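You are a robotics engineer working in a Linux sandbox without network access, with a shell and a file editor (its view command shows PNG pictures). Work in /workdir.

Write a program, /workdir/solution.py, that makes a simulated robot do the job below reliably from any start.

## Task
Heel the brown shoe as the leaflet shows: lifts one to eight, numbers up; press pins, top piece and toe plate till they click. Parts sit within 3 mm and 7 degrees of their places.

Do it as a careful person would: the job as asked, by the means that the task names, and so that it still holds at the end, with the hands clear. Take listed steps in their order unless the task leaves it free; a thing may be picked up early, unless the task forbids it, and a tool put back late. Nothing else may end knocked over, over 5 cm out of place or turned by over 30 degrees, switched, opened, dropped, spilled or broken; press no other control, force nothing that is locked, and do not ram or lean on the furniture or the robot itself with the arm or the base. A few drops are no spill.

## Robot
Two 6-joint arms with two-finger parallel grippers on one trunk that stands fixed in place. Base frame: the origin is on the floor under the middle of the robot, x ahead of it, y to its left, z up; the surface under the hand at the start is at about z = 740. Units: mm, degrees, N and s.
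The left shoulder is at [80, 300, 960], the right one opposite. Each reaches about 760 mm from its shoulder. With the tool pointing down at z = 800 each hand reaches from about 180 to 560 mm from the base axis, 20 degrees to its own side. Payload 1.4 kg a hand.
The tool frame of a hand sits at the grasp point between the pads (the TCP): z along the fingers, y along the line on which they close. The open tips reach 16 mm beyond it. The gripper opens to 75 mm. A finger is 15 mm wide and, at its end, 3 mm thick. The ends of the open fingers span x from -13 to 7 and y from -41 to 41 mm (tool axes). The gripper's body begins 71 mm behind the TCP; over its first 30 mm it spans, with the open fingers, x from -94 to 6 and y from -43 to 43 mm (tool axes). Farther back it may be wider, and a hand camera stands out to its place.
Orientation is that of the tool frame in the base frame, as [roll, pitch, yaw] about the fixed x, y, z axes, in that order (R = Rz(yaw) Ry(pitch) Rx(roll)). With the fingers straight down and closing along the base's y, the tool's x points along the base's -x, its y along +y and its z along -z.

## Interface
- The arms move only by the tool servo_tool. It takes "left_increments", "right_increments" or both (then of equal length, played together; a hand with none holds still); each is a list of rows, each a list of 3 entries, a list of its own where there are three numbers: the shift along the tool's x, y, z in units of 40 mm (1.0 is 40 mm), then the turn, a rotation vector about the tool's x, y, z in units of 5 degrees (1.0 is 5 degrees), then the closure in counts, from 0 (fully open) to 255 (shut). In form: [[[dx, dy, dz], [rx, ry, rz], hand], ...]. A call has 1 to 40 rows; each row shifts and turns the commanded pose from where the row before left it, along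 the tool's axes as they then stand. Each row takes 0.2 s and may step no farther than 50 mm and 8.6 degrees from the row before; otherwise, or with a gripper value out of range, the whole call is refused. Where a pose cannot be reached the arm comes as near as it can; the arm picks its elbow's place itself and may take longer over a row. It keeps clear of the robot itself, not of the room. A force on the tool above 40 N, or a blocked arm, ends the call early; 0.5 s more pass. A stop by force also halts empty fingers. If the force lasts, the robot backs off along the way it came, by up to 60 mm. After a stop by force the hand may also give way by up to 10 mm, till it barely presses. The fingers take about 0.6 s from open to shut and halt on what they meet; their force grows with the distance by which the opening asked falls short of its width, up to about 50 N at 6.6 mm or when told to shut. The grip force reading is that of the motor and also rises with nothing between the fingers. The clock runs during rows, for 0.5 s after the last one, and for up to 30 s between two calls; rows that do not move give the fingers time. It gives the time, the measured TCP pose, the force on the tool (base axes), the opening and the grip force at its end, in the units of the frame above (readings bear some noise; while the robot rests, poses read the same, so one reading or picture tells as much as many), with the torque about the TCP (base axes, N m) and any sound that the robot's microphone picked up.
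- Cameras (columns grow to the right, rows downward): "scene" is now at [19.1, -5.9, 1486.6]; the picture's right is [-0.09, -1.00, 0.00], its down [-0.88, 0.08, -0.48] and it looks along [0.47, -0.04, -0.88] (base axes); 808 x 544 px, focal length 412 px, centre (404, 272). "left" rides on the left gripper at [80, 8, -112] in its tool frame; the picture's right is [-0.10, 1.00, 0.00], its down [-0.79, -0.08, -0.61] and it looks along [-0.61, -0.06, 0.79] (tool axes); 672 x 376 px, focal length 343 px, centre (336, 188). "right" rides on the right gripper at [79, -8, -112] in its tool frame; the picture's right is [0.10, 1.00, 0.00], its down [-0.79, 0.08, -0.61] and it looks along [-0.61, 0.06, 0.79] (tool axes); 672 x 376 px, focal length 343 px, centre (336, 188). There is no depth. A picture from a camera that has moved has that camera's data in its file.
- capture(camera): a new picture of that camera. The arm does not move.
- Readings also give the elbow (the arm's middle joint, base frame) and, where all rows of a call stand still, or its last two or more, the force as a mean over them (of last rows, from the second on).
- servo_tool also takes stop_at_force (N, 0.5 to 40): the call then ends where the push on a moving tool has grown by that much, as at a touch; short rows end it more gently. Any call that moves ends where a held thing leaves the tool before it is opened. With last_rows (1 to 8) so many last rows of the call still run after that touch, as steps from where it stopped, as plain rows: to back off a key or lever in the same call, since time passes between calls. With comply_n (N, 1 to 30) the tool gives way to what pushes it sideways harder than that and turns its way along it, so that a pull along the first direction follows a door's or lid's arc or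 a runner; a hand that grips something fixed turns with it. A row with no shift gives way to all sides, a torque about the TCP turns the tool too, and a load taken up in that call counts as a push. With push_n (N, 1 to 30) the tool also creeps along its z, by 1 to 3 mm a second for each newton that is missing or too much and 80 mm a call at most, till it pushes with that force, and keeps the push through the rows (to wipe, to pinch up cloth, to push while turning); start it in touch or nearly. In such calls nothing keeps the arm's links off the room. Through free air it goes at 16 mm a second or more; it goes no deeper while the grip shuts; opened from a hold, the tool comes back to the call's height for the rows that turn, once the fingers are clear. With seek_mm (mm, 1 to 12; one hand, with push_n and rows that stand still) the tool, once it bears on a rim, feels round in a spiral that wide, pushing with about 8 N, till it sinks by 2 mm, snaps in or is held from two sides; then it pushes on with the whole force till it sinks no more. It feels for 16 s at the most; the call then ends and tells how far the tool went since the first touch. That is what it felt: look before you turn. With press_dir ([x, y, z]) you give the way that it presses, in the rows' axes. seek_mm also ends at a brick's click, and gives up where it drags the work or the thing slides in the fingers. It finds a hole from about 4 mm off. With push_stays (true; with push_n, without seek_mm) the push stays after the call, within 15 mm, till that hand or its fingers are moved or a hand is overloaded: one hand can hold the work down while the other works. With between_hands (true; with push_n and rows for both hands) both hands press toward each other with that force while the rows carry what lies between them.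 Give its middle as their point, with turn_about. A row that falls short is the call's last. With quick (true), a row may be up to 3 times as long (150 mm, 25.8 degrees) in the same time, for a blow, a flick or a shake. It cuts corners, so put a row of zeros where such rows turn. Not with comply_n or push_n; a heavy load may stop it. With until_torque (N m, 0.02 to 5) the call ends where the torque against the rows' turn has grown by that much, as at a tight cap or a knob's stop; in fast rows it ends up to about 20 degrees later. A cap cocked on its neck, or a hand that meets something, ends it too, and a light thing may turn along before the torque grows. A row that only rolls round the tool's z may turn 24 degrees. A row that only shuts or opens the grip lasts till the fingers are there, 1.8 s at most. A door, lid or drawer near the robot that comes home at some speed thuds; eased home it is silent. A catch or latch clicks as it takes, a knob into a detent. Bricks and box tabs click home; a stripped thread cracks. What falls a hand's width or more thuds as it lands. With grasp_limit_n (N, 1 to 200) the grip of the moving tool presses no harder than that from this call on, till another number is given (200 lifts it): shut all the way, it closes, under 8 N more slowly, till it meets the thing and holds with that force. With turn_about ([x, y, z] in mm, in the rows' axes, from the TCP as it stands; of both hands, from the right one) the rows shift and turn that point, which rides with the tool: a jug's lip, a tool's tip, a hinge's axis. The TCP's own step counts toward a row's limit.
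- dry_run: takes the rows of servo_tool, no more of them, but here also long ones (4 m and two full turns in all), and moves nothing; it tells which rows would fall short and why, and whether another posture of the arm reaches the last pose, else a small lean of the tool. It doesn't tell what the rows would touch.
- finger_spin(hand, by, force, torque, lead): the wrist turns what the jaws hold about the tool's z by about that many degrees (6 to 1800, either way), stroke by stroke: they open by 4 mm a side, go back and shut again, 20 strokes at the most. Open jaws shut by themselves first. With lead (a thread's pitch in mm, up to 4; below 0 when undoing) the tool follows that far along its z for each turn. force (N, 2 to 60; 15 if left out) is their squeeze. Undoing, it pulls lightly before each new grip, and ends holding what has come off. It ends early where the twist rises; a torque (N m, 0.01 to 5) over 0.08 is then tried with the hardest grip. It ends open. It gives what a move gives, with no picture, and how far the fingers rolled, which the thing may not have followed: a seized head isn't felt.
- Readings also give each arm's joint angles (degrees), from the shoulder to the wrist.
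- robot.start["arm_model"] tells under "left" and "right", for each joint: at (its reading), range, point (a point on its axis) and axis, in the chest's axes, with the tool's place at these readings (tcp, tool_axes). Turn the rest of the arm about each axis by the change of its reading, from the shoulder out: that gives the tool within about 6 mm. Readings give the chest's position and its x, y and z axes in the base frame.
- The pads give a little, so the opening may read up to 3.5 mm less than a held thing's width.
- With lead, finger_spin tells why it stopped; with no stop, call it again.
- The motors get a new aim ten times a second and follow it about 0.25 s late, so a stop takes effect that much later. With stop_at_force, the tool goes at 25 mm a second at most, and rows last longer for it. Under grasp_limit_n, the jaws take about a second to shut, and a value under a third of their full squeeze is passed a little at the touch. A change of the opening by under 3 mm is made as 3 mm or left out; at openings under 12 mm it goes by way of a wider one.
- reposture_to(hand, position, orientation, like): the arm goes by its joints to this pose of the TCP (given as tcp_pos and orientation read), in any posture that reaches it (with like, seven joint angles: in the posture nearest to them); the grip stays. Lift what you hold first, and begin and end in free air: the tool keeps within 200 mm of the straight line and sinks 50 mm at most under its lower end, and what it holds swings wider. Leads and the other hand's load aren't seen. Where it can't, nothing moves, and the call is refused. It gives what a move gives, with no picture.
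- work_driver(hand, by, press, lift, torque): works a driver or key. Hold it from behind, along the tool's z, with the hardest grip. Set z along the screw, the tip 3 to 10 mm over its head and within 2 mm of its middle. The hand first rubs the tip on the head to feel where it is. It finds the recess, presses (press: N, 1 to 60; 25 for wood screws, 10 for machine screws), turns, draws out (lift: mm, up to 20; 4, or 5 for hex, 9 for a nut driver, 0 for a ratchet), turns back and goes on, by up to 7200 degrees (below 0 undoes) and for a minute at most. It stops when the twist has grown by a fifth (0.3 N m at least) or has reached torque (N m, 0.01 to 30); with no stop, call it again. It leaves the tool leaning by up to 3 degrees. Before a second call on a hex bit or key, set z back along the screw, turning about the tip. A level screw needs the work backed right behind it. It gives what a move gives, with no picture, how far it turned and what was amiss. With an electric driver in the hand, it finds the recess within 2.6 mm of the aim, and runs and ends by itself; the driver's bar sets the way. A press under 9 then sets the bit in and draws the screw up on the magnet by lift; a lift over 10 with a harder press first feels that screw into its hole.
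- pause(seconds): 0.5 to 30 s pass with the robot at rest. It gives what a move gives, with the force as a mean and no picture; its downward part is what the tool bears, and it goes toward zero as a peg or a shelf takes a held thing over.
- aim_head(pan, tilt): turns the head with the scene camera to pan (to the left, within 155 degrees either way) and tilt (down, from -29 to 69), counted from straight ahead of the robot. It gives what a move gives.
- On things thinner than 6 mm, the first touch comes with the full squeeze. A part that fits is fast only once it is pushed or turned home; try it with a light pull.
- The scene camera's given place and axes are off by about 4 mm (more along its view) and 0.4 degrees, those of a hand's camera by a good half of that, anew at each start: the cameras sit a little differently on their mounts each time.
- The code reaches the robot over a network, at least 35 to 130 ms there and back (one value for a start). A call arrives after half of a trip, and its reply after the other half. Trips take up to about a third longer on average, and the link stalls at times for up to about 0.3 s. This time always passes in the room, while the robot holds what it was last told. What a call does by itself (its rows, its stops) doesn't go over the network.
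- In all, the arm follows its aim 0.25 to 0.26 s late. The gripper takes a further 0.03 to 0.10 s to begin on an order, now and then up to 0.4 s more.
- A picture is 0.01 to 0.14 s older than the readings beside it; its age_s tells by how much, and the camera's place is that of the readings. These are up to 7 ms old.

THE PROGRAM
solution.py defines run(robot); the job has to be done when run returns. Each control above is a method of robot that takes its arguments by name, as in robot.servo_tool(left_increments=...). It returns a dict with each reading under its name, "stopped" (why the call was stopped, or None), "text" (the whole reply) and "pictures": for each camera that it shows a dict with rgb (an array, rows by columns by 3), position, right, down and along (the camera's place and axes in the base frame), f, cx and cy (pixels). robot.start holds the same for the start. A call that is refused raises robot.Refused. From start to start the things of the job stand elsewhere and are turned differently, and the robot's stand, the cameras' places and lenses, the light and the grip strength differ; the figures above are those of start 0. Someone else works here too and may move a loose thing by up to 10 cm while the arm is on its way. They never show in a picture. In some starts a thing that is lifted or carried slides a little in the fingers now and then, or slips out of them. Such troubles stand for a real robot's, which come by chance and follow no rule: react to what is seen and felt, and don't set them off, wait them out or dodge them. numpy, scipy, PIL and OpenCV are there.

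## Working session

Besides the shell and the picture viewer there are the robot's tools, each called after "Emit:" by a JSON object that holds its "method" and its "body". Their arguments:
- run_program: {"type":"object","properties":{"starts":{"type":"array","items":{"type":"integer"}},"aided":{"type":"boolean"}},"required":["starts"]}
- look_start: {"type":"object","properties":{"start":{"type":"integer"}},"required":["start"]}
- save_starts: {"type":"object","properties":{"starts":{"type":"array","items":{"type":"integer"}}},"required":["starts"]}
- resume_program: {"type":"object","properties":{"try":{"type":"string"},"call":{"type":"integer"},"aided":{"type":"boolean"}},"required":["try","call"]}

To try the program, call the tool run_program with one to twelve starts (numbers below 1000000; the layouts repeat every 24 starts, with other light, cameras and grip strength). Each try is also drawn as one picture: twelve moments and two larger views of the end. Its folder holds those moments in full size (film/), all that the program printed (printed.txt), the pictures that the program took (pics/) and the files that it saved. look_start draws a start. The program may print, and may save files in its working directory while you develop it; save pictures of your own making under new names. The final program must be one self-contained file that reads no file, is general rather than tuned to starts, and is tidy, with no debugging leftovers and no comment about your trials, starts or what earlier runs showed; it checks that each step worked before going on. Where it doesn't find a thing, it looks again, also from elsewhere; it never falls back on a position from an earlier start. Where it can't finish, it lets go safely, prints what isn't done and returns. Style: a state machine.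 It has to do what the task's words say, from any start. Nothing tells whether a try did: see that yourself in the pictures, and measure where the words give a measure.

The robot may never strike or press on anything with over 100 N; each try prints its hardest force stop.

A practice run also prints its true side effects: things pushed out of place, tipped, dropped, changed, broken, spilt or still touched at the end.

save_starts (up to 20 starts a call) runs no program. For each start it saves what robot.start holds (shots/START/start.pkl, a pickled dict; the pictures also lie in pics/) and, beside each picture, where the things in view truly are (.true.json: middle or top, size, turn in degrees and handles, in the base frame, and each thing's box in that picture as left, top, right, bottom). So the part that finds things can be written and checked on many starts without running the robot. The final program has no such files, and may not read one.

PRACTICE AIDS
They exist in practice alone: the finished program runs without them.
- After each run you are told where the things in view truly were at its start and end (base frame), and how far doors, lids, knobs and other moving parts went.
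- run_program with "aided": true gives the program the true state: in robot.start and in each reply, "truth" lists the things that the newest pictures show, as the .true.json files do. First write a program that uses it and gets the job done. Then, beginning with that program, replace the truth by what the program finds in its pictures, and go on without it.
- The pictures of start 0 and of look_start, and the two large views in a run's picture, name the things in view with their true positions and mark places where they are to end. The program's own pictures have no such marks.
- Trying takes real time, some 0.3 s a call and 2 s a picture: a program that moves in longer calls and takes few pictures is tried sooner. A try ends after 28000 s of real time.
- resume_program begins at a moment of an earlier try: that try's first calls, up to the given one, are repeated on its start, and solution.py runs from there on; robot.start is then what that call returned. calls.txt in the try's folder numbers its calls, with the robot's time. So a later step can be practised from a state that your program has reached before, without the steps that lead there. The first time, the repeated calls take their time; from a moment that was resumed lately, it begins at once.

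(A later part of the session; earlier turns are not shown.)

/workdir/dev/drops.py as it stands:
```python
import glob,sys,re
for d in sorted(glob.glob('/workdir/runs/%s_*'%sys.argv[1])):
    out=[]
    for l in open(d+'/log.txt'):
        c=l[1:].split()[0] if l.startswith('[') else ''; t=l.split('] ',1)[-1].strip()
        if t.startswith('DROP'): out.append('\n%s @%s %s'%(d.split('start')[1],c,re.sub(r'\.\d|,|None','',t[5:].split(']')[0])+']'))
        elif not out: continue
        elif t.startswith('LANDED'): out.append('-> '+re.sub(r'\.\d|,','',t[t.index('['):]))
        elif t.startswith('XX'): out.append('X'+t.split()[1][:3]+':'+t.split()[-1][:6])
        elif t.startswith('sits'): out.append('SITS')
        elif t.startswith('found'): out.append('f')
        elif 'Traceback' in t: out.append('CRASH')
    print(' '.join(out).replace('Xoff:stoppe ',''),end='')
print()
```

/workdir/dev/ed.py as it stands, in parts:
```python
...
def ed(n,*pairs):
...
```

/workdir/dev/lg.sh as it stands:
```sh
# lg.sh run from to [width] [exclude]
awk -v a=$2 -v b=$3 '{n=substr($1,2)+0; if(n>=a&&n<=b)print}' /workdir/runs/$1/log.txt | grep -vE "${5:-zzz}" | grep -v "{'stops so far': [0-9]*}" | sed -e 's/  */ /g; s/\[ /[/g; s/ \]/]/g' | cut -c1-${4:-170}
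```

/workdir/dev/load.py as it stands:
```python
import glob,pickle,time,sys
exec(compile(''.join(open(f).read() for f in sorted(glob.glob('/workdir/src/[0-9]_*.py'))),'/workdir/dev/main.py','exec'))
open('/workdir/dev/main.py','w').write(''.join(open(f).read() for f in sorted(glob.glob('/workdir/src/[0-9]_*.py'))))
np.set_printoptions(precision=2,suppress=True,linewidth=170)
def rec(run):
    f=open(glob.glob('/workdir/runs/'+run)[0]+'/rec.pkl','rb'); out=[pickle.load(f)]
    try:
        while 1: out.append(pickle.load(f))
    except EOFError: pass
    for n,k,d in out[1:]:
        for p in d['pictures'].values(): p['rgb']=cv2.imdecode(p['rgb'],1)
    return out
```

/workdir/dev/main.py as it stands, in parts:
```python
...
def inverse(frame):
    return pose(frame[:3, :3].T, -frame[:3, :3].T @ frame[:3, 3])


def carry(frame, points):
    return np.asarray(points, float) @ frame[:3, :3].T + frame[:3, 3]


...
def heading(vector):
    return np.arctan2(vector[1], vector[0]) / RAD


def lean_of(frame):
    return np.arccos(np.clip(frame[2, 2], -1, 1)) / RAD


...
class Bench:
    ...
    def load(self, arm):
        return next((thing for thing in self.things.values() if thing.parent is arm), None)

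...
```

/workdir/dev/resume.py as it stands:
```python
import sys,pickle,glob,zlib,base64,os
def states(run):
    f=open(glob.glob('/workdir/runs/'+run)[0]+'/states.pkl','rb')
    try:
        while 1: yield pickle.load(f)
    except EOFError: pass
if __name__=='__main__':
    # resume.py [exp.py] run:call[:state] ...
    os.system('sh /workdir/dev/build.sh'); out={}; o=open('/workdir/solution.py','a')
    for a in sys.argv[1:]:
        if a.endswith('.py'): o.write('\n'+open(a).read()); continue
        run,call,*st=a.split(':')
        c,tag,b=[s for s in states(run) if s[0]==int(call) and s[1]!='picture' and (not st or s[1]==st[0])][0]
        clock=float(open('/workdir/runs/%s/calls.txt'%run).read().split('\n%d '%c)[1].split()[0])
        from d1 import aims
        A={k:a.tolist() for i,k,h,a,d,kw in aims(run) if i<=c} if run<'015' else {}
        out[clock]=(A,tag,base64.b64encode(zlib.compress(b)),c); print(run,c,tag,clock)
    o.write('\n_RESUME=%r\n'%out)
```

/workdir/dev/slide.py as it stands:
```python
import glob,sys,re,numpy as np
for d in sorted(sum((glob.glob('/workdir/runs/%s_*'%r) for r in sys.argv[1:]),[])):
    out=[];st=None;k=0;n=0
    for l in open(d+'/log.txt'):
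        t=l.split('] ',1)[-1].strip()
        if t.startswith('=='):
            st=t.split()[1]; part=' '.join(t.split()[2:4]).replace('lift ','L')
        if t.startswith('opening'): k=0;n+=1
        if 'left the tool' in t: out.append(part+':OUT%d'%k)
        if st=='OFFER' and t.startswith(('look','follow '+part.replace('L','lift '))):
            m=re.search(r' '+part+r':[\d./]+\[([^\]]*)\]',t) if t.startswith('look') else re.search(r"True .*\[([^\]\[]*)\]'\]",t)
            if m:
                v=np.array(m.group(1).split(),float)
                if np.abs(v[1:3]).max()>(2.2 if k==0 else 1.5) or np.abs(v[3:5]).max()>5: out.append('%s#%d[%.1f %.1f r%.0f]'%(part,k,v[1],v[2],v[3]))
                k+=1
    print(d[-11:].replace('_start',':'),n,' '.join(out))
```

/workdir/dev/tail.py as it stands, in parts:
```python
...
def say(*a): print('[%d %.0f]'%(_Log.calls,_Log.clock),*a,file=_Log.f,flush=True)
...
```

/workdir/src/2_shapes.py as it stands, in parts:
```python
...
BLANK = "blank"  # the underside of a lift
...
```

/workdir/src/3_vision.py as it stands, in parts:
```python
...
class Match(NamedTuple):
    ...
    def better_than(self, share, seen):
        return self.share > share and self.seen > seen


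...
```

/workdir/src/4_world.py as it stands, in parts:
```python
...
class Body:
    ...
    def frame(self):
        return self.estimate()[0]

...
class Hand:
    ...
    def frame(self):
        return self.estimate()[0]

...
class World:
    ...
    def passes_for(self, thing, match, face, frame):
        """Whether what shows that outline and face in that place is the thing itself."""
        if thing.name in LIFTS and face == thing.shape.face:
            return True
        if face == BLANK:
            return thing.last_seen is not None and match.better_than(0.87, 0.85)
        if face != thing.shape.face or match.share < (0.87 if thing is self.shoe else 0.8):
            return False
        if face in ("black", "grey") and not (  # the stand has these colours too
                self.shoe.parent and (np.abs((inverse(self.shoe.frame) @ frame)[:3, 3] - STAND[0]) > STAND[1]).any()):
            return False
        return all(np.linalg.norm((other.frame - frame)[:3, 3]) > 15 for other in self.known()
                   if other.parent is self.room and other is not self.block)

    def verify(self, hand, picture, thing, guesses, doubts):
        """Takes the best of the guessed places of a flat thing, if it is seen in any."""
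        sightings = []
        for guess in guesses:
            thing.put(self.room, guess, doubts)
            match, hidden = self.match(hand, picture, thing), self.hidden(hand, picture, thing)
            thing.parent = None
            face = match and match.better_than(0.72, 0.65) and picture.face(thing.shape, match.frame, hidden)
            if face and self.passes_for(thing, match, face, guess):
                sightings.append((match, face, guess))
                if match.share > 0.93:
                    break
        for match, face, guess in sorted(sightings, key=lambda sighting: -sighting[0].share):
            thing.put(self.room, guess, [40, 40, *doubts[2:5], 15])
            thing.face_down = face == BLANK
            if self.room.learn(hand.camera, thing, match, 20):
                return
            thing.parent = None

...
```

```bash
cd /workdir; cat dev/j3.py; echo ------; cat dev/tail.py; echo ------; cat dev/drop.py; echo -----; cat dev/ed.py; cat dev/build.sh; echo ----; cat dev/j1.py
```

```text
from off import *
cases=pickle.load(open('/tmp/lost.pkl','rb'))
n={};out={}
for run,c,_,side,name,shot,w,b in cases:
    if sys.argv[1].isdigit() and len(sys.argv[1])==1:
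        if int(run[-2:])%2!=int(sys.argv[1]): continue
    elif run[-2:] not in sys.argv[1:]: continue
    b,=pickle.loads(b); arm=b.arms[side=='right']
    for t in b.things.values(): t.face_down=False
    p=carry(inverse(arm.camera.frame),w['centre']); x,y=(p[:2]/p[2]*shot['f']+(shot['cx'],shot['cy'])).astype(int)
    vis=p[2]>0 and 20<x<650 and 15<y<260
    k=(run[1:3]+':'+run[-2:],name,w['tilt'],w['centre'][2]); n[k,vis]=n.get((k,vis),0)+1
    if n[k,vis]>(3 if vis else 1): continue
    t0=time.time(); pic=Picture(shot); b.study(arm,pic); p=b.things[name]
    s='%s-%.0fs'%(c if vis else 'nv',time.time()-t0)
    if p.parent:
        m=b.world.match(arm,pic,p); e=carry(p.frame,p.shape.middle-UP*p.shape.thickness/2)-w['centre']
        s='%d:%s l%.0f s%.2f%s'%(c,e.round().astype(int),lean_of(p.frame),m.share if m else 0,' DOWN'*p.face_down)
    out.setdefault(k,[]).append(s)
for k,v in out.items(): print(*k,'|',' ; '.join(v))
------


# ======== development harness
import pickle as _pk, time as _tm, traceback as _tb, os as _os
np.set_printoptions(precision=2, suppress=True, linewidth=200)
class _Log:
    f=None; calls=0; pics=0; truth={}; clock=0; replies=[]; t0=_tm.time()
def say(*a): print('[%d %.0f]'%(_Log.calls,_Log.clock),*a,file=_Log.f,flush=True)
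class _Robot:
    def __init__(s,r): s.r=r; s.start=r.start; s.Refused=r.Refused
    def __getattr__(s,name):
        def call(**kw):
            _Log.calls+=1
            d=getattr(s.r,name)(**kw); _Log.clock=d.get('clock',_Log.clock)
            if d.get('truth'): _Log.truth={t['name']:t for t in d['truth']}; _Log.pins=[t for t in d['truth'] if 'pin' in t['name']]
            e=dict(d); e['pictures']={k:{**v,'rgb':cv2.imencode('.png',np.asarray(v['rgb']))[1]} for k,v in d.get('pictures',{}).items()}
            _pk.dump((name,kw,e),_Log.rec); _Log.rec.flush()
            odd={k:v for k,v in d.items() if not k.startswith(('left_','right_','chest','clock','text','pictures','truth','head','taken','stops so','stopped in')) and 'joints allow' not in k and v is not None}
            if odd: say('!!',name,odd)
            return d
        return call
def _overlay(world,hand,picture,tag=''):
    im=cv2.resize(np.clip(picture.colours[...,::-1],0,255).astype(np.uint8),None,fx=2,fy=2,interpolation=cv2.INTER_CUBIC)
    for t in world.known():
        for u in picture.outline(t.shape,inverse(hand.camera.frame)@t.frame,world.hidden(hand,picture,t))[0]:
            cv2.circle(im,tuple(int(round(x*2+.5)) for x in u),0,(0,255,0),-1)
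    cv2.putText(im,'%d %s'%(_Log.calls,tag),(5,570),0,.8,(0,255,255),2); cv2.imwrite('o%03d.jpg'%_Log.calls,im,[1,92])
def _wrap(cls,name,after):
    old=getattr(cls,name)
    def new(s,*a,**k):
        r=old(s,*a,**k); after(s,r,*a,**k); return r
    setattr(cls,name,new)
_notes=[]
_wrap(Hand,'read',lambda s,r,reply:setattr(s,'force',np.array(reply.get(s.name+'_mean force',reply[s.name+'_force']),float)))
Arm.astray=False
def _m(s,m,hand,picture,body):
    if m and body is not hand: _notes.append((body,m.share,m.seen,step_between(inverse(hand.camera.frame)@body.frame,m.frame)))
_wrap(World,'match',_m)
def _ta(s,r,hand,picture,*a,**k):
    say('look',hand.name[0],' '.join('%s%s:%.2f/%.2f%s'%('' if b in r else '~',b.name.replace('lift ','L'),a,c,d.round(1) if b is getattr(_Log,'part',None) or b is s.shoe else '') for b,a,c,d in _notes)); _notes.clear()
    _overlay(s,hand,picture)
    if _Log.truth:
        def err(t):
            w=_true(t)
            if w is None or not t.parent: return None
            c=carry(t.frame,t.shape.middle-(UP*0 if t.name in PINS else UP*t.shape.thickness/2))
            return c-w['centre']
        top=[t for t in s.known() if t.parent is s.shoe or t is getattr(_Log,'part',None)]
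        say('  est-true',' '.join('%s%s'%(t.name,err(t).round(1)) for t in top if err(t) is not None),'true',[(_true(t)['centre'],_true(t)['yaw'],_true(t)['tilt']) for t in top if t is getattr(_Log,'part',None) and _true(t)])
def _true(t):
    if t.name in LIFTS: return _Log.truth.get('number %s heel lift'%'one two three four five six seven eight'.split()[LIFTS.index(t.name)])
    if t.name in PINS:
        c=[w for w in _Log.pins if t.parent and np.linalg.norm(carry(t.frame,t.shape.middle)-w['centre'])<9]; return c[0] if c else None
    return _Log.truth.get({'top piece':'rubber top piece'}.get(t.name,t.name))
_wrap(World,'track_all',_ta)
_wrap(World,'discover',lambda s,r,*a,**k:_notes.clear())
_wrap(World,'verify',lambda s,r,h,p,t,*a:r and say('found',t.name,t.frame[:3,3],'%.1f'%heading(t.frame[:3,0])))
_wrap(Arm,'settle',lambda s,r,goal,shaken=range(6),**k:say('  settle',list(shaken),s.angles.round(),'dq',s.angles-goal,'dp',s.chain.forward(s.angles)[0][:3,3]-s.chain.forward(goal)[0][:3,3]))
_run=run
import io as _io
def _dump(job,tag):
    class P(_pk.Pickler):
        def persistent_id(s,o):
            if isinstance(o,_Robot): return 'robot'
            if isinstance(o,Missing): return ('missing',o.thing.name)
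            if isinstance(o,type) and globals().get(o.__name__) is o: return o.__name__
    b=_io.BytesIO(); P(b).dump(job); _pk.dump((_Log.calls,tag,b.getvalue()),_Log.states); _Log.states.flush()
class _Seat(Seat):
    def __new__(c,*a): return Seat(*a[:3])
def _load(data,robot):
    class U(_pk.Unpickler):
        def persistent_load(s,i): return robot if i=='robot' else i if isinstance(i,tuple) else _Seat if i=='Seat' else globals()[i]
    job=U(_io.BytesIO(data)).load()
    if isinstance(job.setback,tuple): job.setback=Missing(job.bench.things[job.setback[1]])
    for n,t in job.bench.things.items():
        if n in PINS: SHAPES[n].sunk=t.shape.sunk
        t.shape=SHAPES[n]
    _Log.job=job
    if hasattr(job,'presses'): job.touch_ups=job.presses
    if job.plan and job.plan.seat.entry and job.part.name not in PINS: job.plan=job.plan._replace(seat=SEATS[job.part.name])
    return job
_wrap(Bench,'picture',lambda s,r,arm:_dump(_Log.job,'picture'))
def run(robot):
    _Log.f=open('log.txt','w'); _Log.rec=open('rec.pkl','wb'); _pk.dump(dict(robot.start),_Log.rec)
    _Log.states=open('states.pkl','wb')
    try:
        if '_RESUME' in globals():
            import zlib,base64
            A,tag,data,_Log.calls=_RESUME[min(_RESUME,key=lambda c:abs(c-robot.start['clock']))]
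            job=_load(zlib.decompress(base64.b64decode(data)),_Robot(robot))
            for a in job.bench.arms: a.aim=np.array(A.get(a.name,a.aim))
            if 'experiment' in globals(): _Log.part=job.part; experiment(job)
            else: job.run(State[tag.upper()])
        else: _run(_Robot(robot))
    except Exception: say(_tb.format_exc()); print(_tb.format_exc()[-500:])
    say('real time %.0f'%(_tm.time()-_Log.t0))

def _tops(s): return np.concatenate([carry(inverse(s.bench.shoe.frame)@p.frame,PIN_LENGTH*UP)[:2]-(x,0) for p,x in zip(s.bench.pins,(-11,11))]).round(1) if s.bench.pins[1].parent is s.bench.shoe else ''
def _res(s,tag): say('RES',tag,s.part.name,s.arm.name[0],'%.0f'%(180-lean_of(s.arm.frame)),'try',s.misses,'swung',_Log.swung.round(1),'seen',step_between(s.bench.shoe.frame@raised(s.plan.seat.frame,s.plan.seat.entry),s.part.frame)[[0,1,2,5]].round(1),'tops',_Log.tops)
_miss=Job.miss
def _miss2(s,reason):
    _res(s,'MISS' if 'go on' in reason else 'NOCLICK'); return _miss(s,reason)
Job.miss=_miss2
def _sw(s,r,h):
    j=_Log.job
    if h<0 and j.part.parent is s and j.plan.seat.entry:
        g=raised(j.plan.seat.frame,j.plan.seat.entry); _Log.tops=_tops(j)
        _Log.swung=step_between(j.bench.shoe.frame@(j.bench.world.pin_tops()@g if j.part.name in(*LIFTS,'top piece') else g),j.part.frame)[[0,1,2,5]]
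_wrap(Arm,'swing',_sw)
def _state(name):
    old=getattr(Job,name)
    def new(s):
        _Log.part=s.part; _Log.job=s; _dump(s,name)
        if name not in('advance','locate','release','slide','grasp'): say('==',name.upper(),s.part and s.part.name, s.setback if name=='recover' else '')
        try: r=old(s)
        except Setback as e: say('XX',name,s.part and s.part.name,e); raise
        if name=='grasp': say('opening',s.arm.opening)
        if name=='check': say('sits',s.part.name,step_between(s.bench.shoe.frame@SEATS[s.part.name].frame,s.part.frame))
        if name=='offer':
            say('inhand',step_between(inverse(s.plan.grasp),inverse(s.arm.frame)@s.part.frame))
            if r is not State.OFFER and s.plan.seat.entry: _res(s,'ON')
        if name=='advance' and s.bench.pins[1].parent is s.bench.shoe: say('tops',_tops(s))
        return r
    setattr(Job,name,new)
for _s in State:
    if hasattr(Job,_s.name.lower()): _state(_s.name.lower())
_mp=make_plan
def make_plan(bench,part,*a):
    p=_mp(bench,part,*a); T=part.frame@p.grasp; say('plan',part.name,p.arm.name,'tilt %.0f yaw %.0f'%(180-lean_of(T),heading(T[:3,1])-90),'z %.1f'%part.frame[2,3],'to',p.base.name,p.arm.angles_for(T).round(),p.arm.angles_for(p.base.frame@p.seat.frame@p.grasp).round()); return p
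def _where(s):
    j=_Log.job
    return step_between(j.plan.base.frame@j.plan.seat.frame,j.part.frame) if j.part.parent is s else carry(inverse(j.part.frame)@s.frame,FINGERTIP) if j.part.parent else ''
_wrap(Arm,'swing',lambda s,r,h:say('swing %.1f missing %.1f'%(h,r),_where(s),s.force))
_wrap(Arm,'grip',lambda s,r,o,**k:k and say('grip',s.opening,_where(s)))
_wrap(Arm,'bear',lambda s,r,f:say('  bear %.0f'%f,_where(s),s.force))
_wrap(Job,'line_up',lambda s,r,aim,*a:say('lined up',step_between(aim()[0],s.arm.swung(s.arm.frame@aim()[1],-r)),'%.1f'%r))
_wrap(World,'follow',lambda s,r,h,p,b:(say('follow',b.name,r,['%.2f/%.2f %s'%(a,c,d.round(1)) for _,a,c,d in _notes]),_notes.clear()))
Job.MOST_SETBACKS=4
------

# ---- injected drops (development only)
_call=_Robot.__getattr__
class _Drop: rng=None; done=set(); first=0
def _getattr(s,name):
    call=_call(s,name)
    def new(**kw):
        j=getattr(_Log,'job',None)
        if _Drop.rng is None:
            _Drop.rng=np.random.default_rng(int(abs(sum(s.start['left_tcp_pos']))*1e3+np.asarray(s.start['pictures']['left']['rgb']).sum())); _Drop.first=_Drop.rng.integers(*FIRST)
        if name=='servo_tool' and j and j.part.parent is j.arm and j.part not in _Drop.done and 12-len(j.to_do)>=_Drop.first and _Drop.armed:
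            key=j.arm.name+'_increments'; rows=kw.get(key,[])
            if len(rows)>14:
                _Drop.done.add(j.part); k=int(_Drop.rng.integers(2,len(rows)-8)); c=int(255*(1-min(j.arm.opening+5,75)/75))
                d=call(**{key:[[a,b,c if i>=k else h] for i,(a,b,h) in enumerate(rows[:k+2])]}); d['stopped']='injected'
                say('DROP',j.part.name,k,len(rows),d[j.arm.name+'_tcp_pos'],d.get('heard')); _Drop.watch=j.part; return d
        d=call(**kw)
        if name=='capture' and getattr(_Drop,'watch',None):
            w=[t for t in _Log.pins if t['tilt']>10] if _Drop.watch.name in PINS else [t for t in [_true(_Drop.watch)] if t]
            if w: say('LANDED',_Drop.watch.name,w[0]['centre'],w[0]['yaw'],w[0]['tilt']); _Drop.watch=None
        return d
    return new
_Robot.__getattr__=_getattr
_Drop.armed=True
FIRST=(2,9)
-----
import glob
def ed(n,*pairs):
    f=glob.glob(f'/workdir/src/{n}_*.py')[0] if isinstance(n,int) else '/workdir/'+n; s=open(f).read()
    for a,b in zip(pairs[::2],pairs[1::2]):
        if isinstance(a,tuple):
            i=s.index(a[0]); j=s.index(a[1],i+1) if a[1] else len(s); s=s[:i]+b+s[j:]
        else:
            assert a in s,('missing',a); s=s.replace(a,b)
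    open(f,'w').write(s)
cd /workdir; cat src/[0-9]_*.py dev/tail.py > solution.py
----
from off import *
W='x one two three four five six seven eight'.split()
cases=[]
for d in sorted(glob.glob('/workdir/runs/027_*'))+['025_start52','025_start56','025_start60']+sys.argv[1:]:
    run=d.split('/')[-1]; n={}
    for c,st,job,arm,pic in pictures(run,lambda st,n:st=='locate'):
        p=job.part
        if p.last_seen is None or p.parent: continue
        key='number '+W[int(p.name[-1])] if p.name in LIFTS else p.name
        w=[w for w in job.truth or [] if key in w['name']]
        k=(p.name,job.setbacks); n[k]=n.get(k,0)+1
        if w or n[k]<3: cases.append((run,c,pickle.dumps(job.bench.world),arm.name,p.name,job.shot,w[0] if w else None,pickle.dumps((job.bench,))))
pickle.dump(cases,open('/tmp/lost.pkl','wb')); print(len(cases),sum(c[6] is not None for c in cases))
ims=[]
for run,c,_,_,name,shot,w,_ in cases:
    if w and w['tilt']>5:
        x0,y0,x1,y1=w['box']; x,y=int((x0+x1)/2),int((y0+y1)/2)
        im=np.pad(shot['rgb'],((70,70),(70,70),(0,0)))[y:y+140,x:x+140,::-1].copy(); cv2.putText(im,'%s:%d t%d'%(run[-2:],c,w['tilt']),(2,12),0,.4,(0,255,255),1); ims.append(im)
while len(ims)%11: ims.append(ims[0]*0)
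cv2.imwrite('/workdir/v/s.png',np.vstack([np.hstack(ims[i:i+11]) for i in range(0,len(ims),11)]))
```

```bash
cd /workdir; python dev/drops.py 027 2>&1 | cut -c1-220 | head -60; ls; ls dev
```

```text
35 @250 lift 7 12 26 [343 47 844] -> [386 -5 751] -88 0 f SITS 
35 @290 lift 8 21 34 [346 57 821] -> [406 86 751] -83 180 Xloc:seen
37 @106 lift 2 2 24 [417 -232 825] -> [419 -233 760] -90 0 f SITS 
37 @167 lift 3 3 27 [433 248 845] -> [422 248 760] -90 0 f SITS 
37 @205 lift 4 3 31 [545 -340 871] -> [534 -338 760] -90 0 f SITS 
37 @279 lift 5 5 27 [545 165 933] -> [551 202 756] -90 10 f Xrea:expect f Xrea:expect f Xrea:expect
39 @229 lift 5 11 27 [538 124 1056] -> [596 207 751] -130 0 f Xrea:reach f Xrea:reach f Xrea:reach
40 @275 lift 3 9 28 [538 156 1067] -> [566 189 751] 39 180 Xloc:seen
41 @117 lift 2 13 23 [389 -27 802] -> [392 -38 767] -89 0 f SITS 
41 @163 lift 3 13 27 [545 73 1001] -> [490 66 761] -72 22 f Xrea:reach f Xrea:reach f Xrea:reach
45 @150 lift 3 2 25 [431 194 836] -> [420 199 760] -90 0 f SITS 
45 @191 lift 4 20 33 [491 23 975] -> [502 23 911] -93 20 Xloc:seen
47 @226 lift 7 12 30 [543 -223 968] -> [544 -297 759] -83 18 f Xrea:reach f Xrea:reach f Xrea:reach
52 @154 lift 4 19 33 [543 22 1002] -> [485 80 751] 50 0 f SITS 
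52 @219 lift 5 5 29 [592 118 930] -> [599 153 756] -90 10 f SITS 
52 @258 lift 6 7 26 [562 137 937] -> [556 191 756] -90 12 f f Xgra:expect Xloc:seen
56 @100 lift 1 12 27 [445 131 1025] -> [518 184 751] -70 180 Xloc:seen
60 @265 lift 7 7 25 [398 -170 836] -> [416 -241 760] -89 0 f SITS 
60 @322 lift 8 10 32 [534 -237 959] -> [538 -239 760] -90 0 f SITS 
60 @377 top piece 12 22 [499 64 955] -> [500 68 914] -91 0 f SITS 
60 @432 toe plate 15 24 [502 -152 952] -> [504 -162 910] -90 23 f Xoff:on Xoff:on Xoff:on
62 @195 lift 5 16 26 [496 27 943] -> [498 22 911] -92 51 f Xrea:expect f Xrea:expect f Xrea:expect
66 @208 lift 5 6 28 [498 226 941] -> [504 281 760] -90 0 f SITS 
66 @245 lift 6 3 27 [410 360 852] -> [371 397 760] -90 0 f SITS 
66 @282 lift 7 16 29 [298 10 838] -> [293 13 767] -90 0 f SITS 
66 @320 lift 8 6 32 [482 -190 879] -> [487 -189 760] -90 0 f SITS 
66 @357 top piece 2 24 [299 121 842] -> [292 134 762] -90 0 f SITS 
66 @409 toe plate 12 24 [454 -102 972] -> [453 -101 909] -88 0 f SITS SITS
bak
dev
pics
runs
shots
solution.py
src
start0
v
a1.py
a10.py
a11.py
a2.py
a3.py
a4.py
a5.py
a6.py
a7.py
a8.py
a9.py
b1.py
b2.py
b3.py
b4.py
b5.pkl
b5.py
ba.py
base.py
build.sh
c1.py
c2.py
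d1.py
d2.py
drop.py
drops.py
e1.py
e2.py
e3.py
ed.py
ent.py
exp1.py
f1.py
f2.py
f3.py
f4.py
g1.py
h1.py
h2.py
h3.py
h4.py
h5.py
h6.py
h7.py
h8.py
i1.py
i2.py
i3.py
i4.py
i5.py
j1.py
j2.py
j3.py
kin.py
kin_only.py
lg.sh
load.py
main.py
mc.py
mk2.py
mock.py
mv.py
off.py
plot.py
res.py
resume.py
sba.py
sh.py
show.py
slide.py
slips.py
sum.sh
tail.py
vis0.py
x1.py
x2.py
```

```bash
cd /workdir/dev; python - <<'E'
from ed import ed
ed(4,'''            return thing.last_seen is not None and match.better_than(0.87, 0.85)''','''            return thing.last_seen is not None and match.better_than(0.87, 0.85) and lean_of(frame) < 22''',
'''self.passes_for(thing, match, face, guess):
                sightings.append((match, face, guess))
                if match.share > 0.93:
                    break
        for match, face, guess in sorted(sightings, key=lambda sighting: -sighting[0].share):''','''self.passes_for(thing, match, face, hand.camera.frame @ match.frame):
                sightings.append((face == BLANK, match, guess))
                if match.share > 0.93 and face != BLANK:
                    break
        for thing.face_down, match, guess in sorted(sightings, key=lambda sighting: sighting[0] - sighting[1].share):''',
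'''            thing.face_down = face == BLANK
''','')
ed('dev/tail.py',"lambda s,r,h,p,t,*a:r and say('found',t.name,t.frame[:3,3],'%.1f'%heading(t.frame[:3,0]))","lambda s,r,h,p,t,*a:t.parent and say('found',t.name,t.frame[:3,3],'%.1f lean %.0f'%(heading(t.frame[:3,0]),lean_of(t.frame)),'DOWN'*t.face_down)")
E
(python j3.py 0 > /tmp/j0.txt 2>&1 &  python j3.py 1 > /tmp/j1.txt 2>&1; wait); cat /tmp/j0.txt /tmp/j1.txt | cut -c1-200
```

```text
27:40 lift 1 0 874.0 | 104:[-5  4  1] l1 s0.91 ; 106-5s ; nv-4s ; 116-4s
27:40 lift 3 180 751.0 | 281-2s ; 283-3s ; nv-3s ; 289-3s
27:52 lift 4 0 751.0 | nv-4s ; 170:[-5  0  0] l1 s0.99
27:52 lift 5 10 756.0 | nv-3s ; 227:[-5 -2  1] l9 s0.92
27:52 lift 6 12 756.0 | nv-2s ; 267:[-9 -4  6] l8 s0.95
27:52 lift 6 180 751.0 | nv-3s ; 306:[-5 -1 -1] l1 s0.94 DOWN ; 312-2s ; 314-2s
27:56 lift 1 180 751.0 | 107-4s ; 109-4s ; nv-3s ; 115-3s
27:60 lift 4 13 757.0 | 189:[ 0  8 -3] l14 s1.00
27:60 lift 7 0 760.0 | 272:[-1  8 -1] l3 s0.99
27:60 lift 8 0 760.0 | 328:[-2  8  0] l2 s0.97
27:60 top piece 0 914.0 | 384:[-4  7 -1] l1 s0.89
27:60 toe plate 23 910.0 | 438:[-1  7  1] l23 s0.92
27:62 lift 5 51 911.0 | 202-3s ; 204-3s ; nv-3s ; 210:[ 6 -2  0] l49 s0.96
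27:66 lift 5 0 760.0 | 214:[ 3 -1  1] l2 s1.00
27:66 lift 6 0 760.0 | 251:[ 5 -1  1] l2 s0.95
27:66 lift 7 0 767.0 | 290:[ 5 -1  0] l1 s1.00
27:66 lift 8 0 760.0 | 326:[ 4 -1  1] l2 s0.97
27:66 top piece 0 762.0 | 363:[ 3 -1  2] l0 s1.00
27:66 toe plate 0 909.0 | 416:[5 0 3] l2 s0.96
25:52 toe plate 15 911.0 | 365:[ 216  -18 -149] l32 s1.00
25:56 lift 7 22 756.0 | 304:[-1  1  6] l26 s0.84 ; nv-2s ; 329:[-1  1  2] l36 s0.79
25:60 lift 4 0 910.0 | 226-3s ; nv-2s ; 230:[-3  3 -2] l1 s0.96
27:35 lift 7 0 751.0 | 258:[0 4 0] l2 s0.98
27:35 lift 8 180 751.0 | 298:[-3  5  4] l3 s0.97 DOWN ; 300-2s ; 302:[-3  4  6] l5 s1.00 DOWN ; nv-2s
27:37 lift 2 0 760.0 | 112:[8 0 0] l2 s0.99
27:37 lift 3 0 760.0 | 173:[ 2 -6  2] l2 s0.99
27:37 lift 4 0 760.0 | 211:[ 4 -5  0] l2 s1.00
27:37 lift 5 10 756.0 | nv-2s ; 287:[ 0 -6  3] l9 s0.95 ; 294:[ 1 -3  2] l8 s0.97 ; 301:[ 2 -3  2] l8 s1.00
27:39 lift 5 0 751.0 | 235:[-2  7 -1] l2 s1.00 ; nv-3s ; 241:[-3  7  0] l2 s1.00 ; 249:[-4  7  1] l2 s1.00
27:41 lift 2 0 767.0 | 125:[ 1 -4  1] l3 s0.96
27:41 lift 3 22 761.0 | nv-4s ; 177-3s ; 181-2s ; 183-3s
27:45 lift 3 0 760.0 | 156:[-2 -2  2] l2 s1.00
27:45 lift 4 20 911.0 | 199-3s ; 201-3s ; nv-3s ; 207:[-10 -11   6] l20 s0.84
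27:47 lift 2 2 914.0 | 114:[1 0 0] l3 s0.87
27:47 lift 7 18 759.0 | 233-2s ; 235-2s ; nv-2s ; 239:[-4  2  3] l17 s0.94
```

```bash
cd /workdir/dev; cat > j4.py <<'E'
from off import *
cases=pickle.load(open('/tmp/lost.pkl','rb'))
want={('027_start40',281),('027_start40',289),('027_start56',107),('027_start56',115),('025_start52',365),('027_start41',177),('027_start52',312),('027_start47',233)}
ims=[]
for run,c,_,side,name,shot,w,b in cases:
    if (run,c) in want:
        b,=pickle.loads(b); arm=b.arms[side=='right']
        p=carry(inverse(arm.camera.frame),w['centre']); x,y=(p[:2]/p[2]*shot['f']+(shot['cx'],shot['cy'])).astype(int)
        im=np.asarray(shot['rgb'])[:300,:,::-1].copy(); cv2.circle(im,(int(x),int(y)),50,(0,255,0),1); cv2.putText(im,'%s:%d %s'%(run,c,name),(2,290),0,.5,(0,255,255),1); ims.append(im)
cv2.imwrite('/workdir/v/s.png',np.vstack([np.hstack(ims[i:i+2]) for i in range(0,len(ims),2)]))
E
python j4.py
```

```text
(no output)
```

View /workdir/v/s.png

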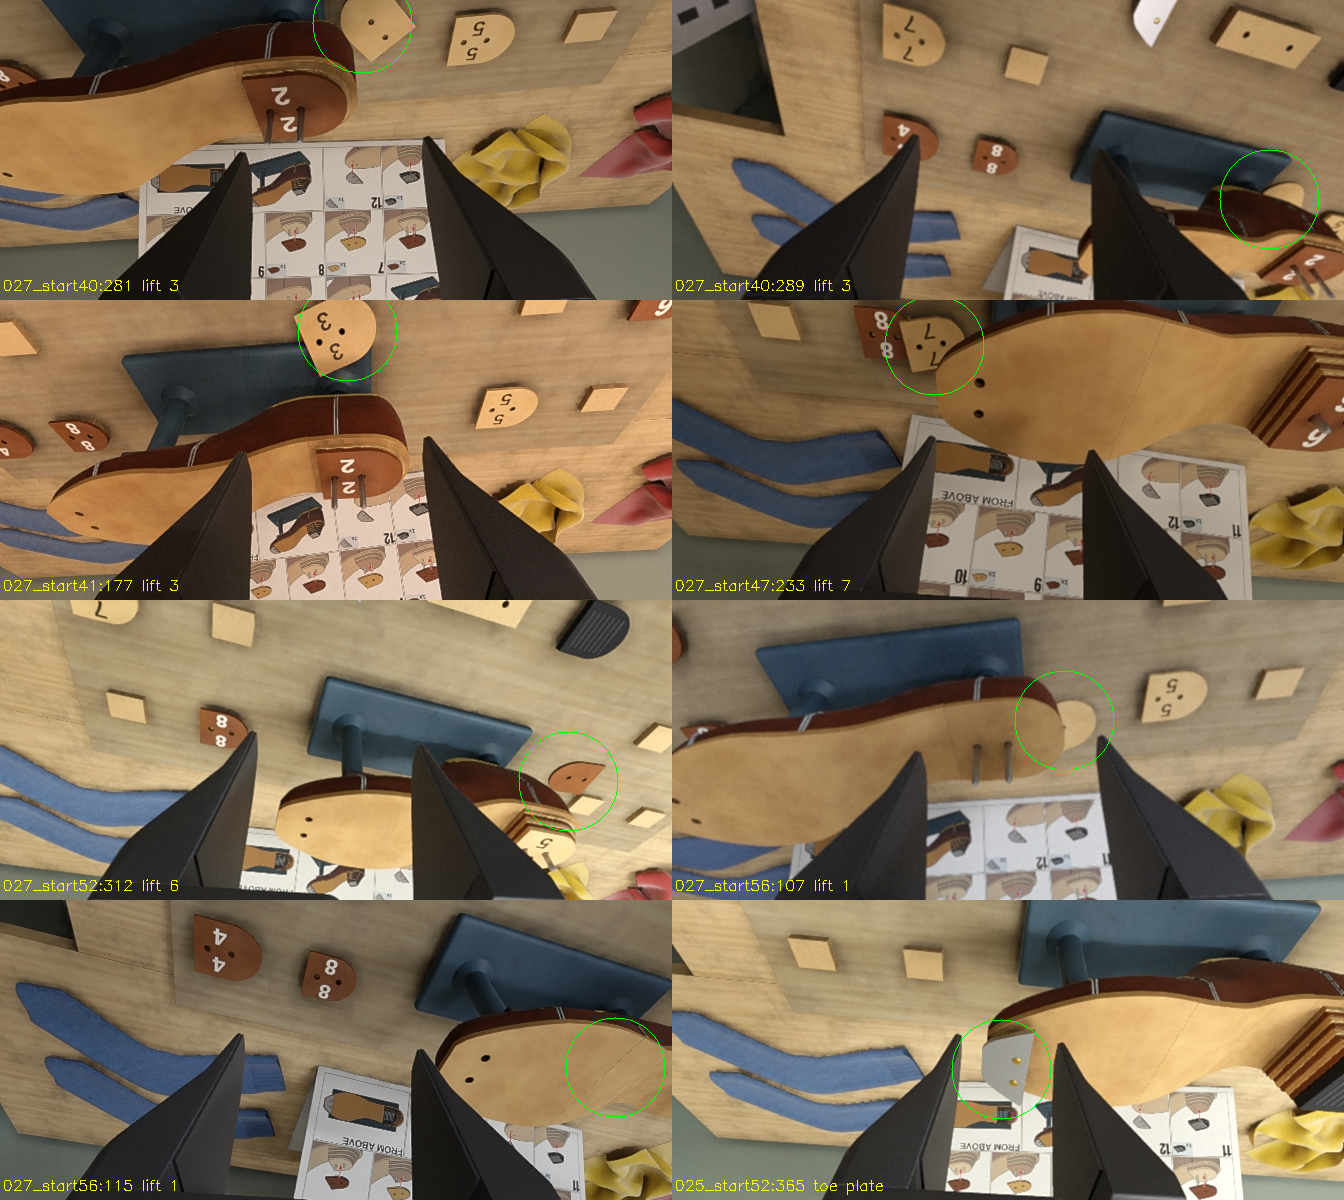

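```bash
cd /workdir; sh dev/lg.sh 027_start60 432 490 230 'settle' | head -70
```

```text
[432 678] DROP toe plate 15 24 [502.7, -152.1, 952.7] None
[432 678] XX offer toe plate the arm was stopped
[432 678] == RECOVER toe plate the arm was stopped
[435 684] swing 12.0 missing -9.8 [-3.5 -1.4 -2.1]
[438 686] LANDED toe plate [504.0, -162.0, 910.0] -90.0 23
[438 686] look r shoe:0.89/0.67[0.9 -0.2 0.2 0. -0. 0.1] top piece:0.63/0.60
[438 686] est-true lift 8[-4.6 5.8 0.3] top piece[-5.3 6.5 -1.1] true []
[438 686] found toe plate [504.61 -148.67 914.38] 90.0
[438 686] == REACH toe plate 
[438 686] plan toe plate right tilt 28 yaw -0 z 914.4 to shoe [10. 34. 77. 48. 74. 17.] [20. 39. 65. 59. 98. 19.]
[441 691] look r toe plate:0.78/0.98[-0.9 2.8 1.8 0.4 -1.5 0.5] shoe:0.97/0.31[1.7 -0.7 1. 0.2 -0.2 -0.1] top piece:0.84/0.49
[441 691] est-true lift 8[-5. 5.9 0.2] top piece[-5.4 6.6 -1.4] toe plate[-1.4 7.3 1.6] true [([504.0, -162.0, 910.0], -90.0, 23)]
[444 696] look r toe plate:0.89/1.00[-0.8 0.4 0.2 -0.3 0.1 0.] shoe:0.97/0.29[1.1 -0.3 0.1 0. -0. 0.] ~L8:1.00/0.18 top piece:0.87/0.48
[444 696] est-true lift 8[-5.2 6.1 0.2] top piece[-5.5 6.8 -1.5] toe plate[-1.6 7.2 1.5] true [([504.0, -162.0, 910.0], -90.0, 23)]
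[444 696] lined up [-0.79 -0.18 0.18 0.23 1.15 -0.16] 8.6
[446 699] swing -13.6 missing -2.7 [-8.75 0.11 -3.44] [-6.3 -0.3 -1.7]
[447 700] grip 28.1 [-8.3 -0.7 -3.92]
[447 700] opening 28.1
[447 700] == OFFER toe plate 
[449 705] look r shoe:0.98/0.49[-0.1 -1.6 -0.5 -0.1 0. -0.1] toe plate:0.81/1.00[-0. -0.4 -0.5 -1. -2. 0.5]
[449 705] est-true lift 8[-5. 6.2 0.2] top piece[-5.3 6.8 -1.5] toe plate[-2.5 7.9 1.6] true [([504.0, -152.0, 933.0], -90.0, 3)]
[453 712] look r shoe:0.98/0.47[0.4 0. -0.2 -0. -0. -0.] toe plate:0.84/1.00[-0. 0.1 0.1 0. -0.8 0.1]
[453 712] est-true lift 8[-5. 6.2 0.2] top piece[-5.3 6.9 -1.5] toe plate[-2.2 7.2 2.1] true [([505.0, -151.0, 921.0], -90.0, 2)]
[453 712] lined up [-0.33 0.08 0. 0.08 -0.93 0.17] 9.4
[456 716] swing -14.9 missing 3.3 [-0.66 -0.39 3.81 0.36 -0.86 0.12] [-1.2 -0.8 5.4]
[457 716] look r shoe:0.97/0.43[-0.5 0.1 -0.7 0.1 0. 0.1] toe plate:0.81/1.00[0. -0. 0.1 -0.3 -0.7 -0.]
[457 716] est-true lift 8[-5.4 5.4 0.2] top piece[-5.7 6. -1.5] toe plate[-2.1 7.7 1.4] true [([504.0, -152.0, 911.0], -90.0, 2)]
[457 716] RES MISS toe plate r 15 try 0 swung [-0.7 -0.4 -1.7 0.1] seen [0.3 -0.5 -1.3 0.1] tops [-0. -0. 0. -0.]
[459 718] swing 10.0 missing -2.4 [0.51 -1.18 16.98 -1.3 -1.79 0.16] [-2.1 -0.6 -2.7]
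[459 718] inhand [-0.03 0.51 3.2 -3.22 -2.34 0.67]
[459 718] == OFFER toe plate 
[461 722] look r shoe:1.00/0.48[1.2 -0.5 0.6 -0.1 -0.1 0.] toe plate:0.84/1.00[0. 0. -0. 0.1 -0.3 -0.]
[461 722] est-true lift 8[-5. 6.1 0.2] top piece[-5.3 6.7 -1.5] toe plate[-2.5 6.7 2.1] true [([505.0, -152.0, 931.0], -90.0, 1)]
[464 727] look r shoe:0.97/0.45[-0. 0. 0.2 -0. -0. -0.] toe plate:0.81/1.00[-0. 0. 0. 0. -0.4 0.1]
[464 727] est-true lift 8[-5. 6. 0.2] top piece[-5.4 6.7 -1.5] toe plate[-2.9 7.5 2.2] true [([507.0, -151.0, 921.0], -90.0, 1)]
[464 727] lined up [0.23 -0.2 0. 1.41 -0.13 0.1] 9.4
[466 729] swing -14.9 missing 3.8 [0.21 -2.09 5.36 1.49 -0.15 0.1] [-7.7 -3.2 1.2]
[467 729] look r shoe:0.98/0.45[-0.2 0. -0.9 0.1 0. -0.] toe plate:0.81/1.00[0. 0.1 0.1 -0.1 -0.2 -0.1]
[467 729] est-true lift 8[-5.4 5.4 0.2] top piece[-5.7 6. -1.5] toe plate[-2.3 7.4 1.1] true [([506.0, -151.0, 913.0], -90.0, 2)]
[467 729] RES MISS toe plate r 14 try 1 swung [0.2 -2.1 -0.1 0.1] seen [1.1 -2.4 0.3 0.] tops [-0. -0. -0. 0.]
[468 730] swing 10.0 missing -0.8 [1.36 -3.05 17.14 0.08 -0.66 0.05] [9. 1.8 1.9]
[468 730] inhand [-0.03 0.58 3.25 -3.18 -2.77 0.66]
[468 730] == OFFER toe plate 
[470 734] look r shoe:0.98/0.47[1.1 0.1 -0.1 0. 0. 0.1] toe plate:0.83/1.00[-0. 0.1 0. 0.1 -0.1 -0.]
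[470 734] est-true lift 8[-5.3 6.1 0.2] top piece[-5.6 6.7 -1.5] toe plate[-2.7 7.3 1.7] true [([504.0, -152.0, 932.0], -90.0, 1)]
[472 736] look r shoe:0.98/0.46[-0.1 -0.4 0. 0. -0. -0.] toe plate:0.83/1.00[-0. -0. 0. -0. -0.1 0.1]
[472 736] est-true lift 8[-5.1 6.1 0.2] top piece[-5.4 6.7 -1.5] toe plate[-2.8 7.4 2.] true [([505.0, -151.0, 921.0], -90.0, 1)]
[472 736] lined up [0.09 0.08 -0. 1.45 0.1 0.14] 9.2
[475 740] swing -14.7 missing 2.7 [-0.03 0.22 4.59 1.76 0.09 0.14] [-6.4 -2.6 1.9]
[476 740] look r shoe:0.95/0.43[-0.1 -0.1 -0.4 0.1 -0. -0.] toe plate:0.80/1.00[0. -0. -0. -0.1 -0.1 -0.1]
[476 740] est-true lift 8[-5.2 5.8 0.2] top piece[-5.5 6.4 -1.5] toe plate[-2.6 7.1 1.1] true [([504.0, -151.0, 912.0], -90.0, 2)]
[476 740] RES MISS toe plate r 14 try 2 swung [-0. 0.2 -0.9 0.1] seen [0.4 0.1 -0.8 0.] tops [-0. -0. 0. -0.]
[477 742] swing 10.0 missing -1.9 [0.59 -0.4 15.81 0.35 -0.41 0.08] [4.9 1.9 0.1]
[477 742] inhand [-0.05 0.6 3.26 -3.2 -2.91 0.61]
[477 742] == OFFER toe plate 
[479 745] look r shoe:1.00/0.48[0.5 -0.1 0.1 -0. 0. 0.] toe plate:0.86/1.00[-0. -0. -0.1 0.2 0.1 -0.]
[479 745] est-true lift 8[-5. 6.2 0.2] top piece[-5.3 6.8 -1.5] toe plate[-2.5 7. 2.] true [([505.0, -150.0, 933.0], -90.0, 1)]
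[482 750] look r shoe:0.98/0.46[0.1 0.1 0.2 -0. -0. 0.] toe plate:0.83/1.00[-0. -0.1 -0. -0.1 -0.1 0.1]
[482 750] est-true lift 8[-5. 6.2 0.2] top piece[-5.3 6.9 -1.5] toe plate[-2.1 7.3 2.6] true [([505.0, -150.0, 919.0], -90.0, 1)]
[482 750] lined up [0.02 0.4 -0. 1.22 0.37 0.19] 7.7
[484 752] swing -13.2 missing 3.0 [0.47 -0.4 4.69 1.5 0.42 0.18] [-3.6 -2.7 2.3]
[485 752] look r shoe:0.98/0.44[-0.4 0.1 -0.5 0.1 0. 0.] toe plate:0.86/1.00[0. 0.1 0.1 -0.1 -0.2 -0.2]
[485 752] est-true lift 8[-5.2 5.7 0.2] top piece[-5.6 6.3 -1.5] toe plate[-1.9 6.9 1.3] true [([504.0, -150.0, 912.0], -90.0, 2)]
[485 752] RES MISS toe plate r 14 try 3 swung [0.5 -0.4 -0.8 0.2] seen [1.2 -0.5 -0.6 -0.] tops [0. -0. -0. -0.]
[485 752] XX offer toe plate the toe plate does not go on
[485 752] == RECOVER toe plate the toe plate does not go on
[487 755] swing 12.0 missing -2.5 [1.96 -1.74 19.76 -0.38 -0.33 -0.01] [11.4 4.9 3.3]
[487 755] == OFFER toe plate 
[489 758] look r shoe:1.00/0.49[-0.4 -1.1 0.2 -0.1 0. -0.2] toe plate:0.88/1.00[-0. -0. -0.1 0.3 0.1 0.1]
[489 758] est-true lift 8[-4.4 5.6 0.2] top piece[-4.7 6.3 -1.5] toe plate[-2. 7. 2.2] true [([505.0, -151.0, 934.0], -90.0, 1)]
```

```bash
cd /workdir; python dev/slips.py 025 024 023 022 2>&1 | cut -c1-200 | tail -20; python dev/slide.py 025 | cut -c1-200 | tail -20
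```

```text
025_start52 358 stopped in row 2 (ri of 14 from [556.6, -201.4, 942.4] at [555.6, -201.6, 955.9] [177.8, 22.6, 177.6] open 12.9 None ['[358 602] XX offer toe plate the arm was stopped']
    -> [([557.0, -205.0, 911.0], -90.0, 15)]
025_start56 298 stopped in row 6 (le of 27 from [298.5, 8.2, 783.8] at [296.9, 11.0, 852.2] [179.3, 10.3, -178.2] open 41.5 None ['[298 504] XX offer lift 7 the arm was stopped']
    -> [([252.0, 10.0, 756.0], -17.0, 22)]
025_start60 220 stopped in row 16 (r of 33 from [538.7, -336.2, 770.8] at [413.0, -57.0, 981.3] [165.0, 39.2, 171.2] open 31.3 None ['[220 342] XX offer lift 4 the arm was stopped']
    -> [([473.0, -111.0, 910.0], -89.0, 0)]
025:37 14 top piece#0[-3.8 -3.3 r-2]
025:39 16 top piece#0[-6.3 -3.7 r-2]
025:40 16 L2#0[-1.1 -4.4 r3] L5#0[3.6 -1.2 r0]
025:41 16 top piece#0[-3.0 -1.6 r-1]
025:44 17 top piece#0[-2.4 -1.1 r-0]
025:45 12 top piece#0[-3.2 -1.5 r-1]
025:47 12 L1#0[1.9 -2.6 r2] L2#0[-1.1 -2.9 r2] L7#0[4.6 -0.9 r0]
025:52 13 L2#0[-0.7 -2.7 r2] top piece#0[-5.1 -1.4 r1] top piece#1[1.8 0.7 r0] toe plate:OUT7
025:56 12 L2#0[-1.2 -3.6 r2] L7:OUT0
025:60 15 L1#5[0.0 -1.9 r3] L4:OUT0 L7#0[2.4 -1.2 r1] top piece#0[-2.5 -2.2 r-1]
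025:62 12 top piece#0[-2.6 -1.6 r-1]
025:66 15 top piece#0[-3.1 -4.6 r-4]
```

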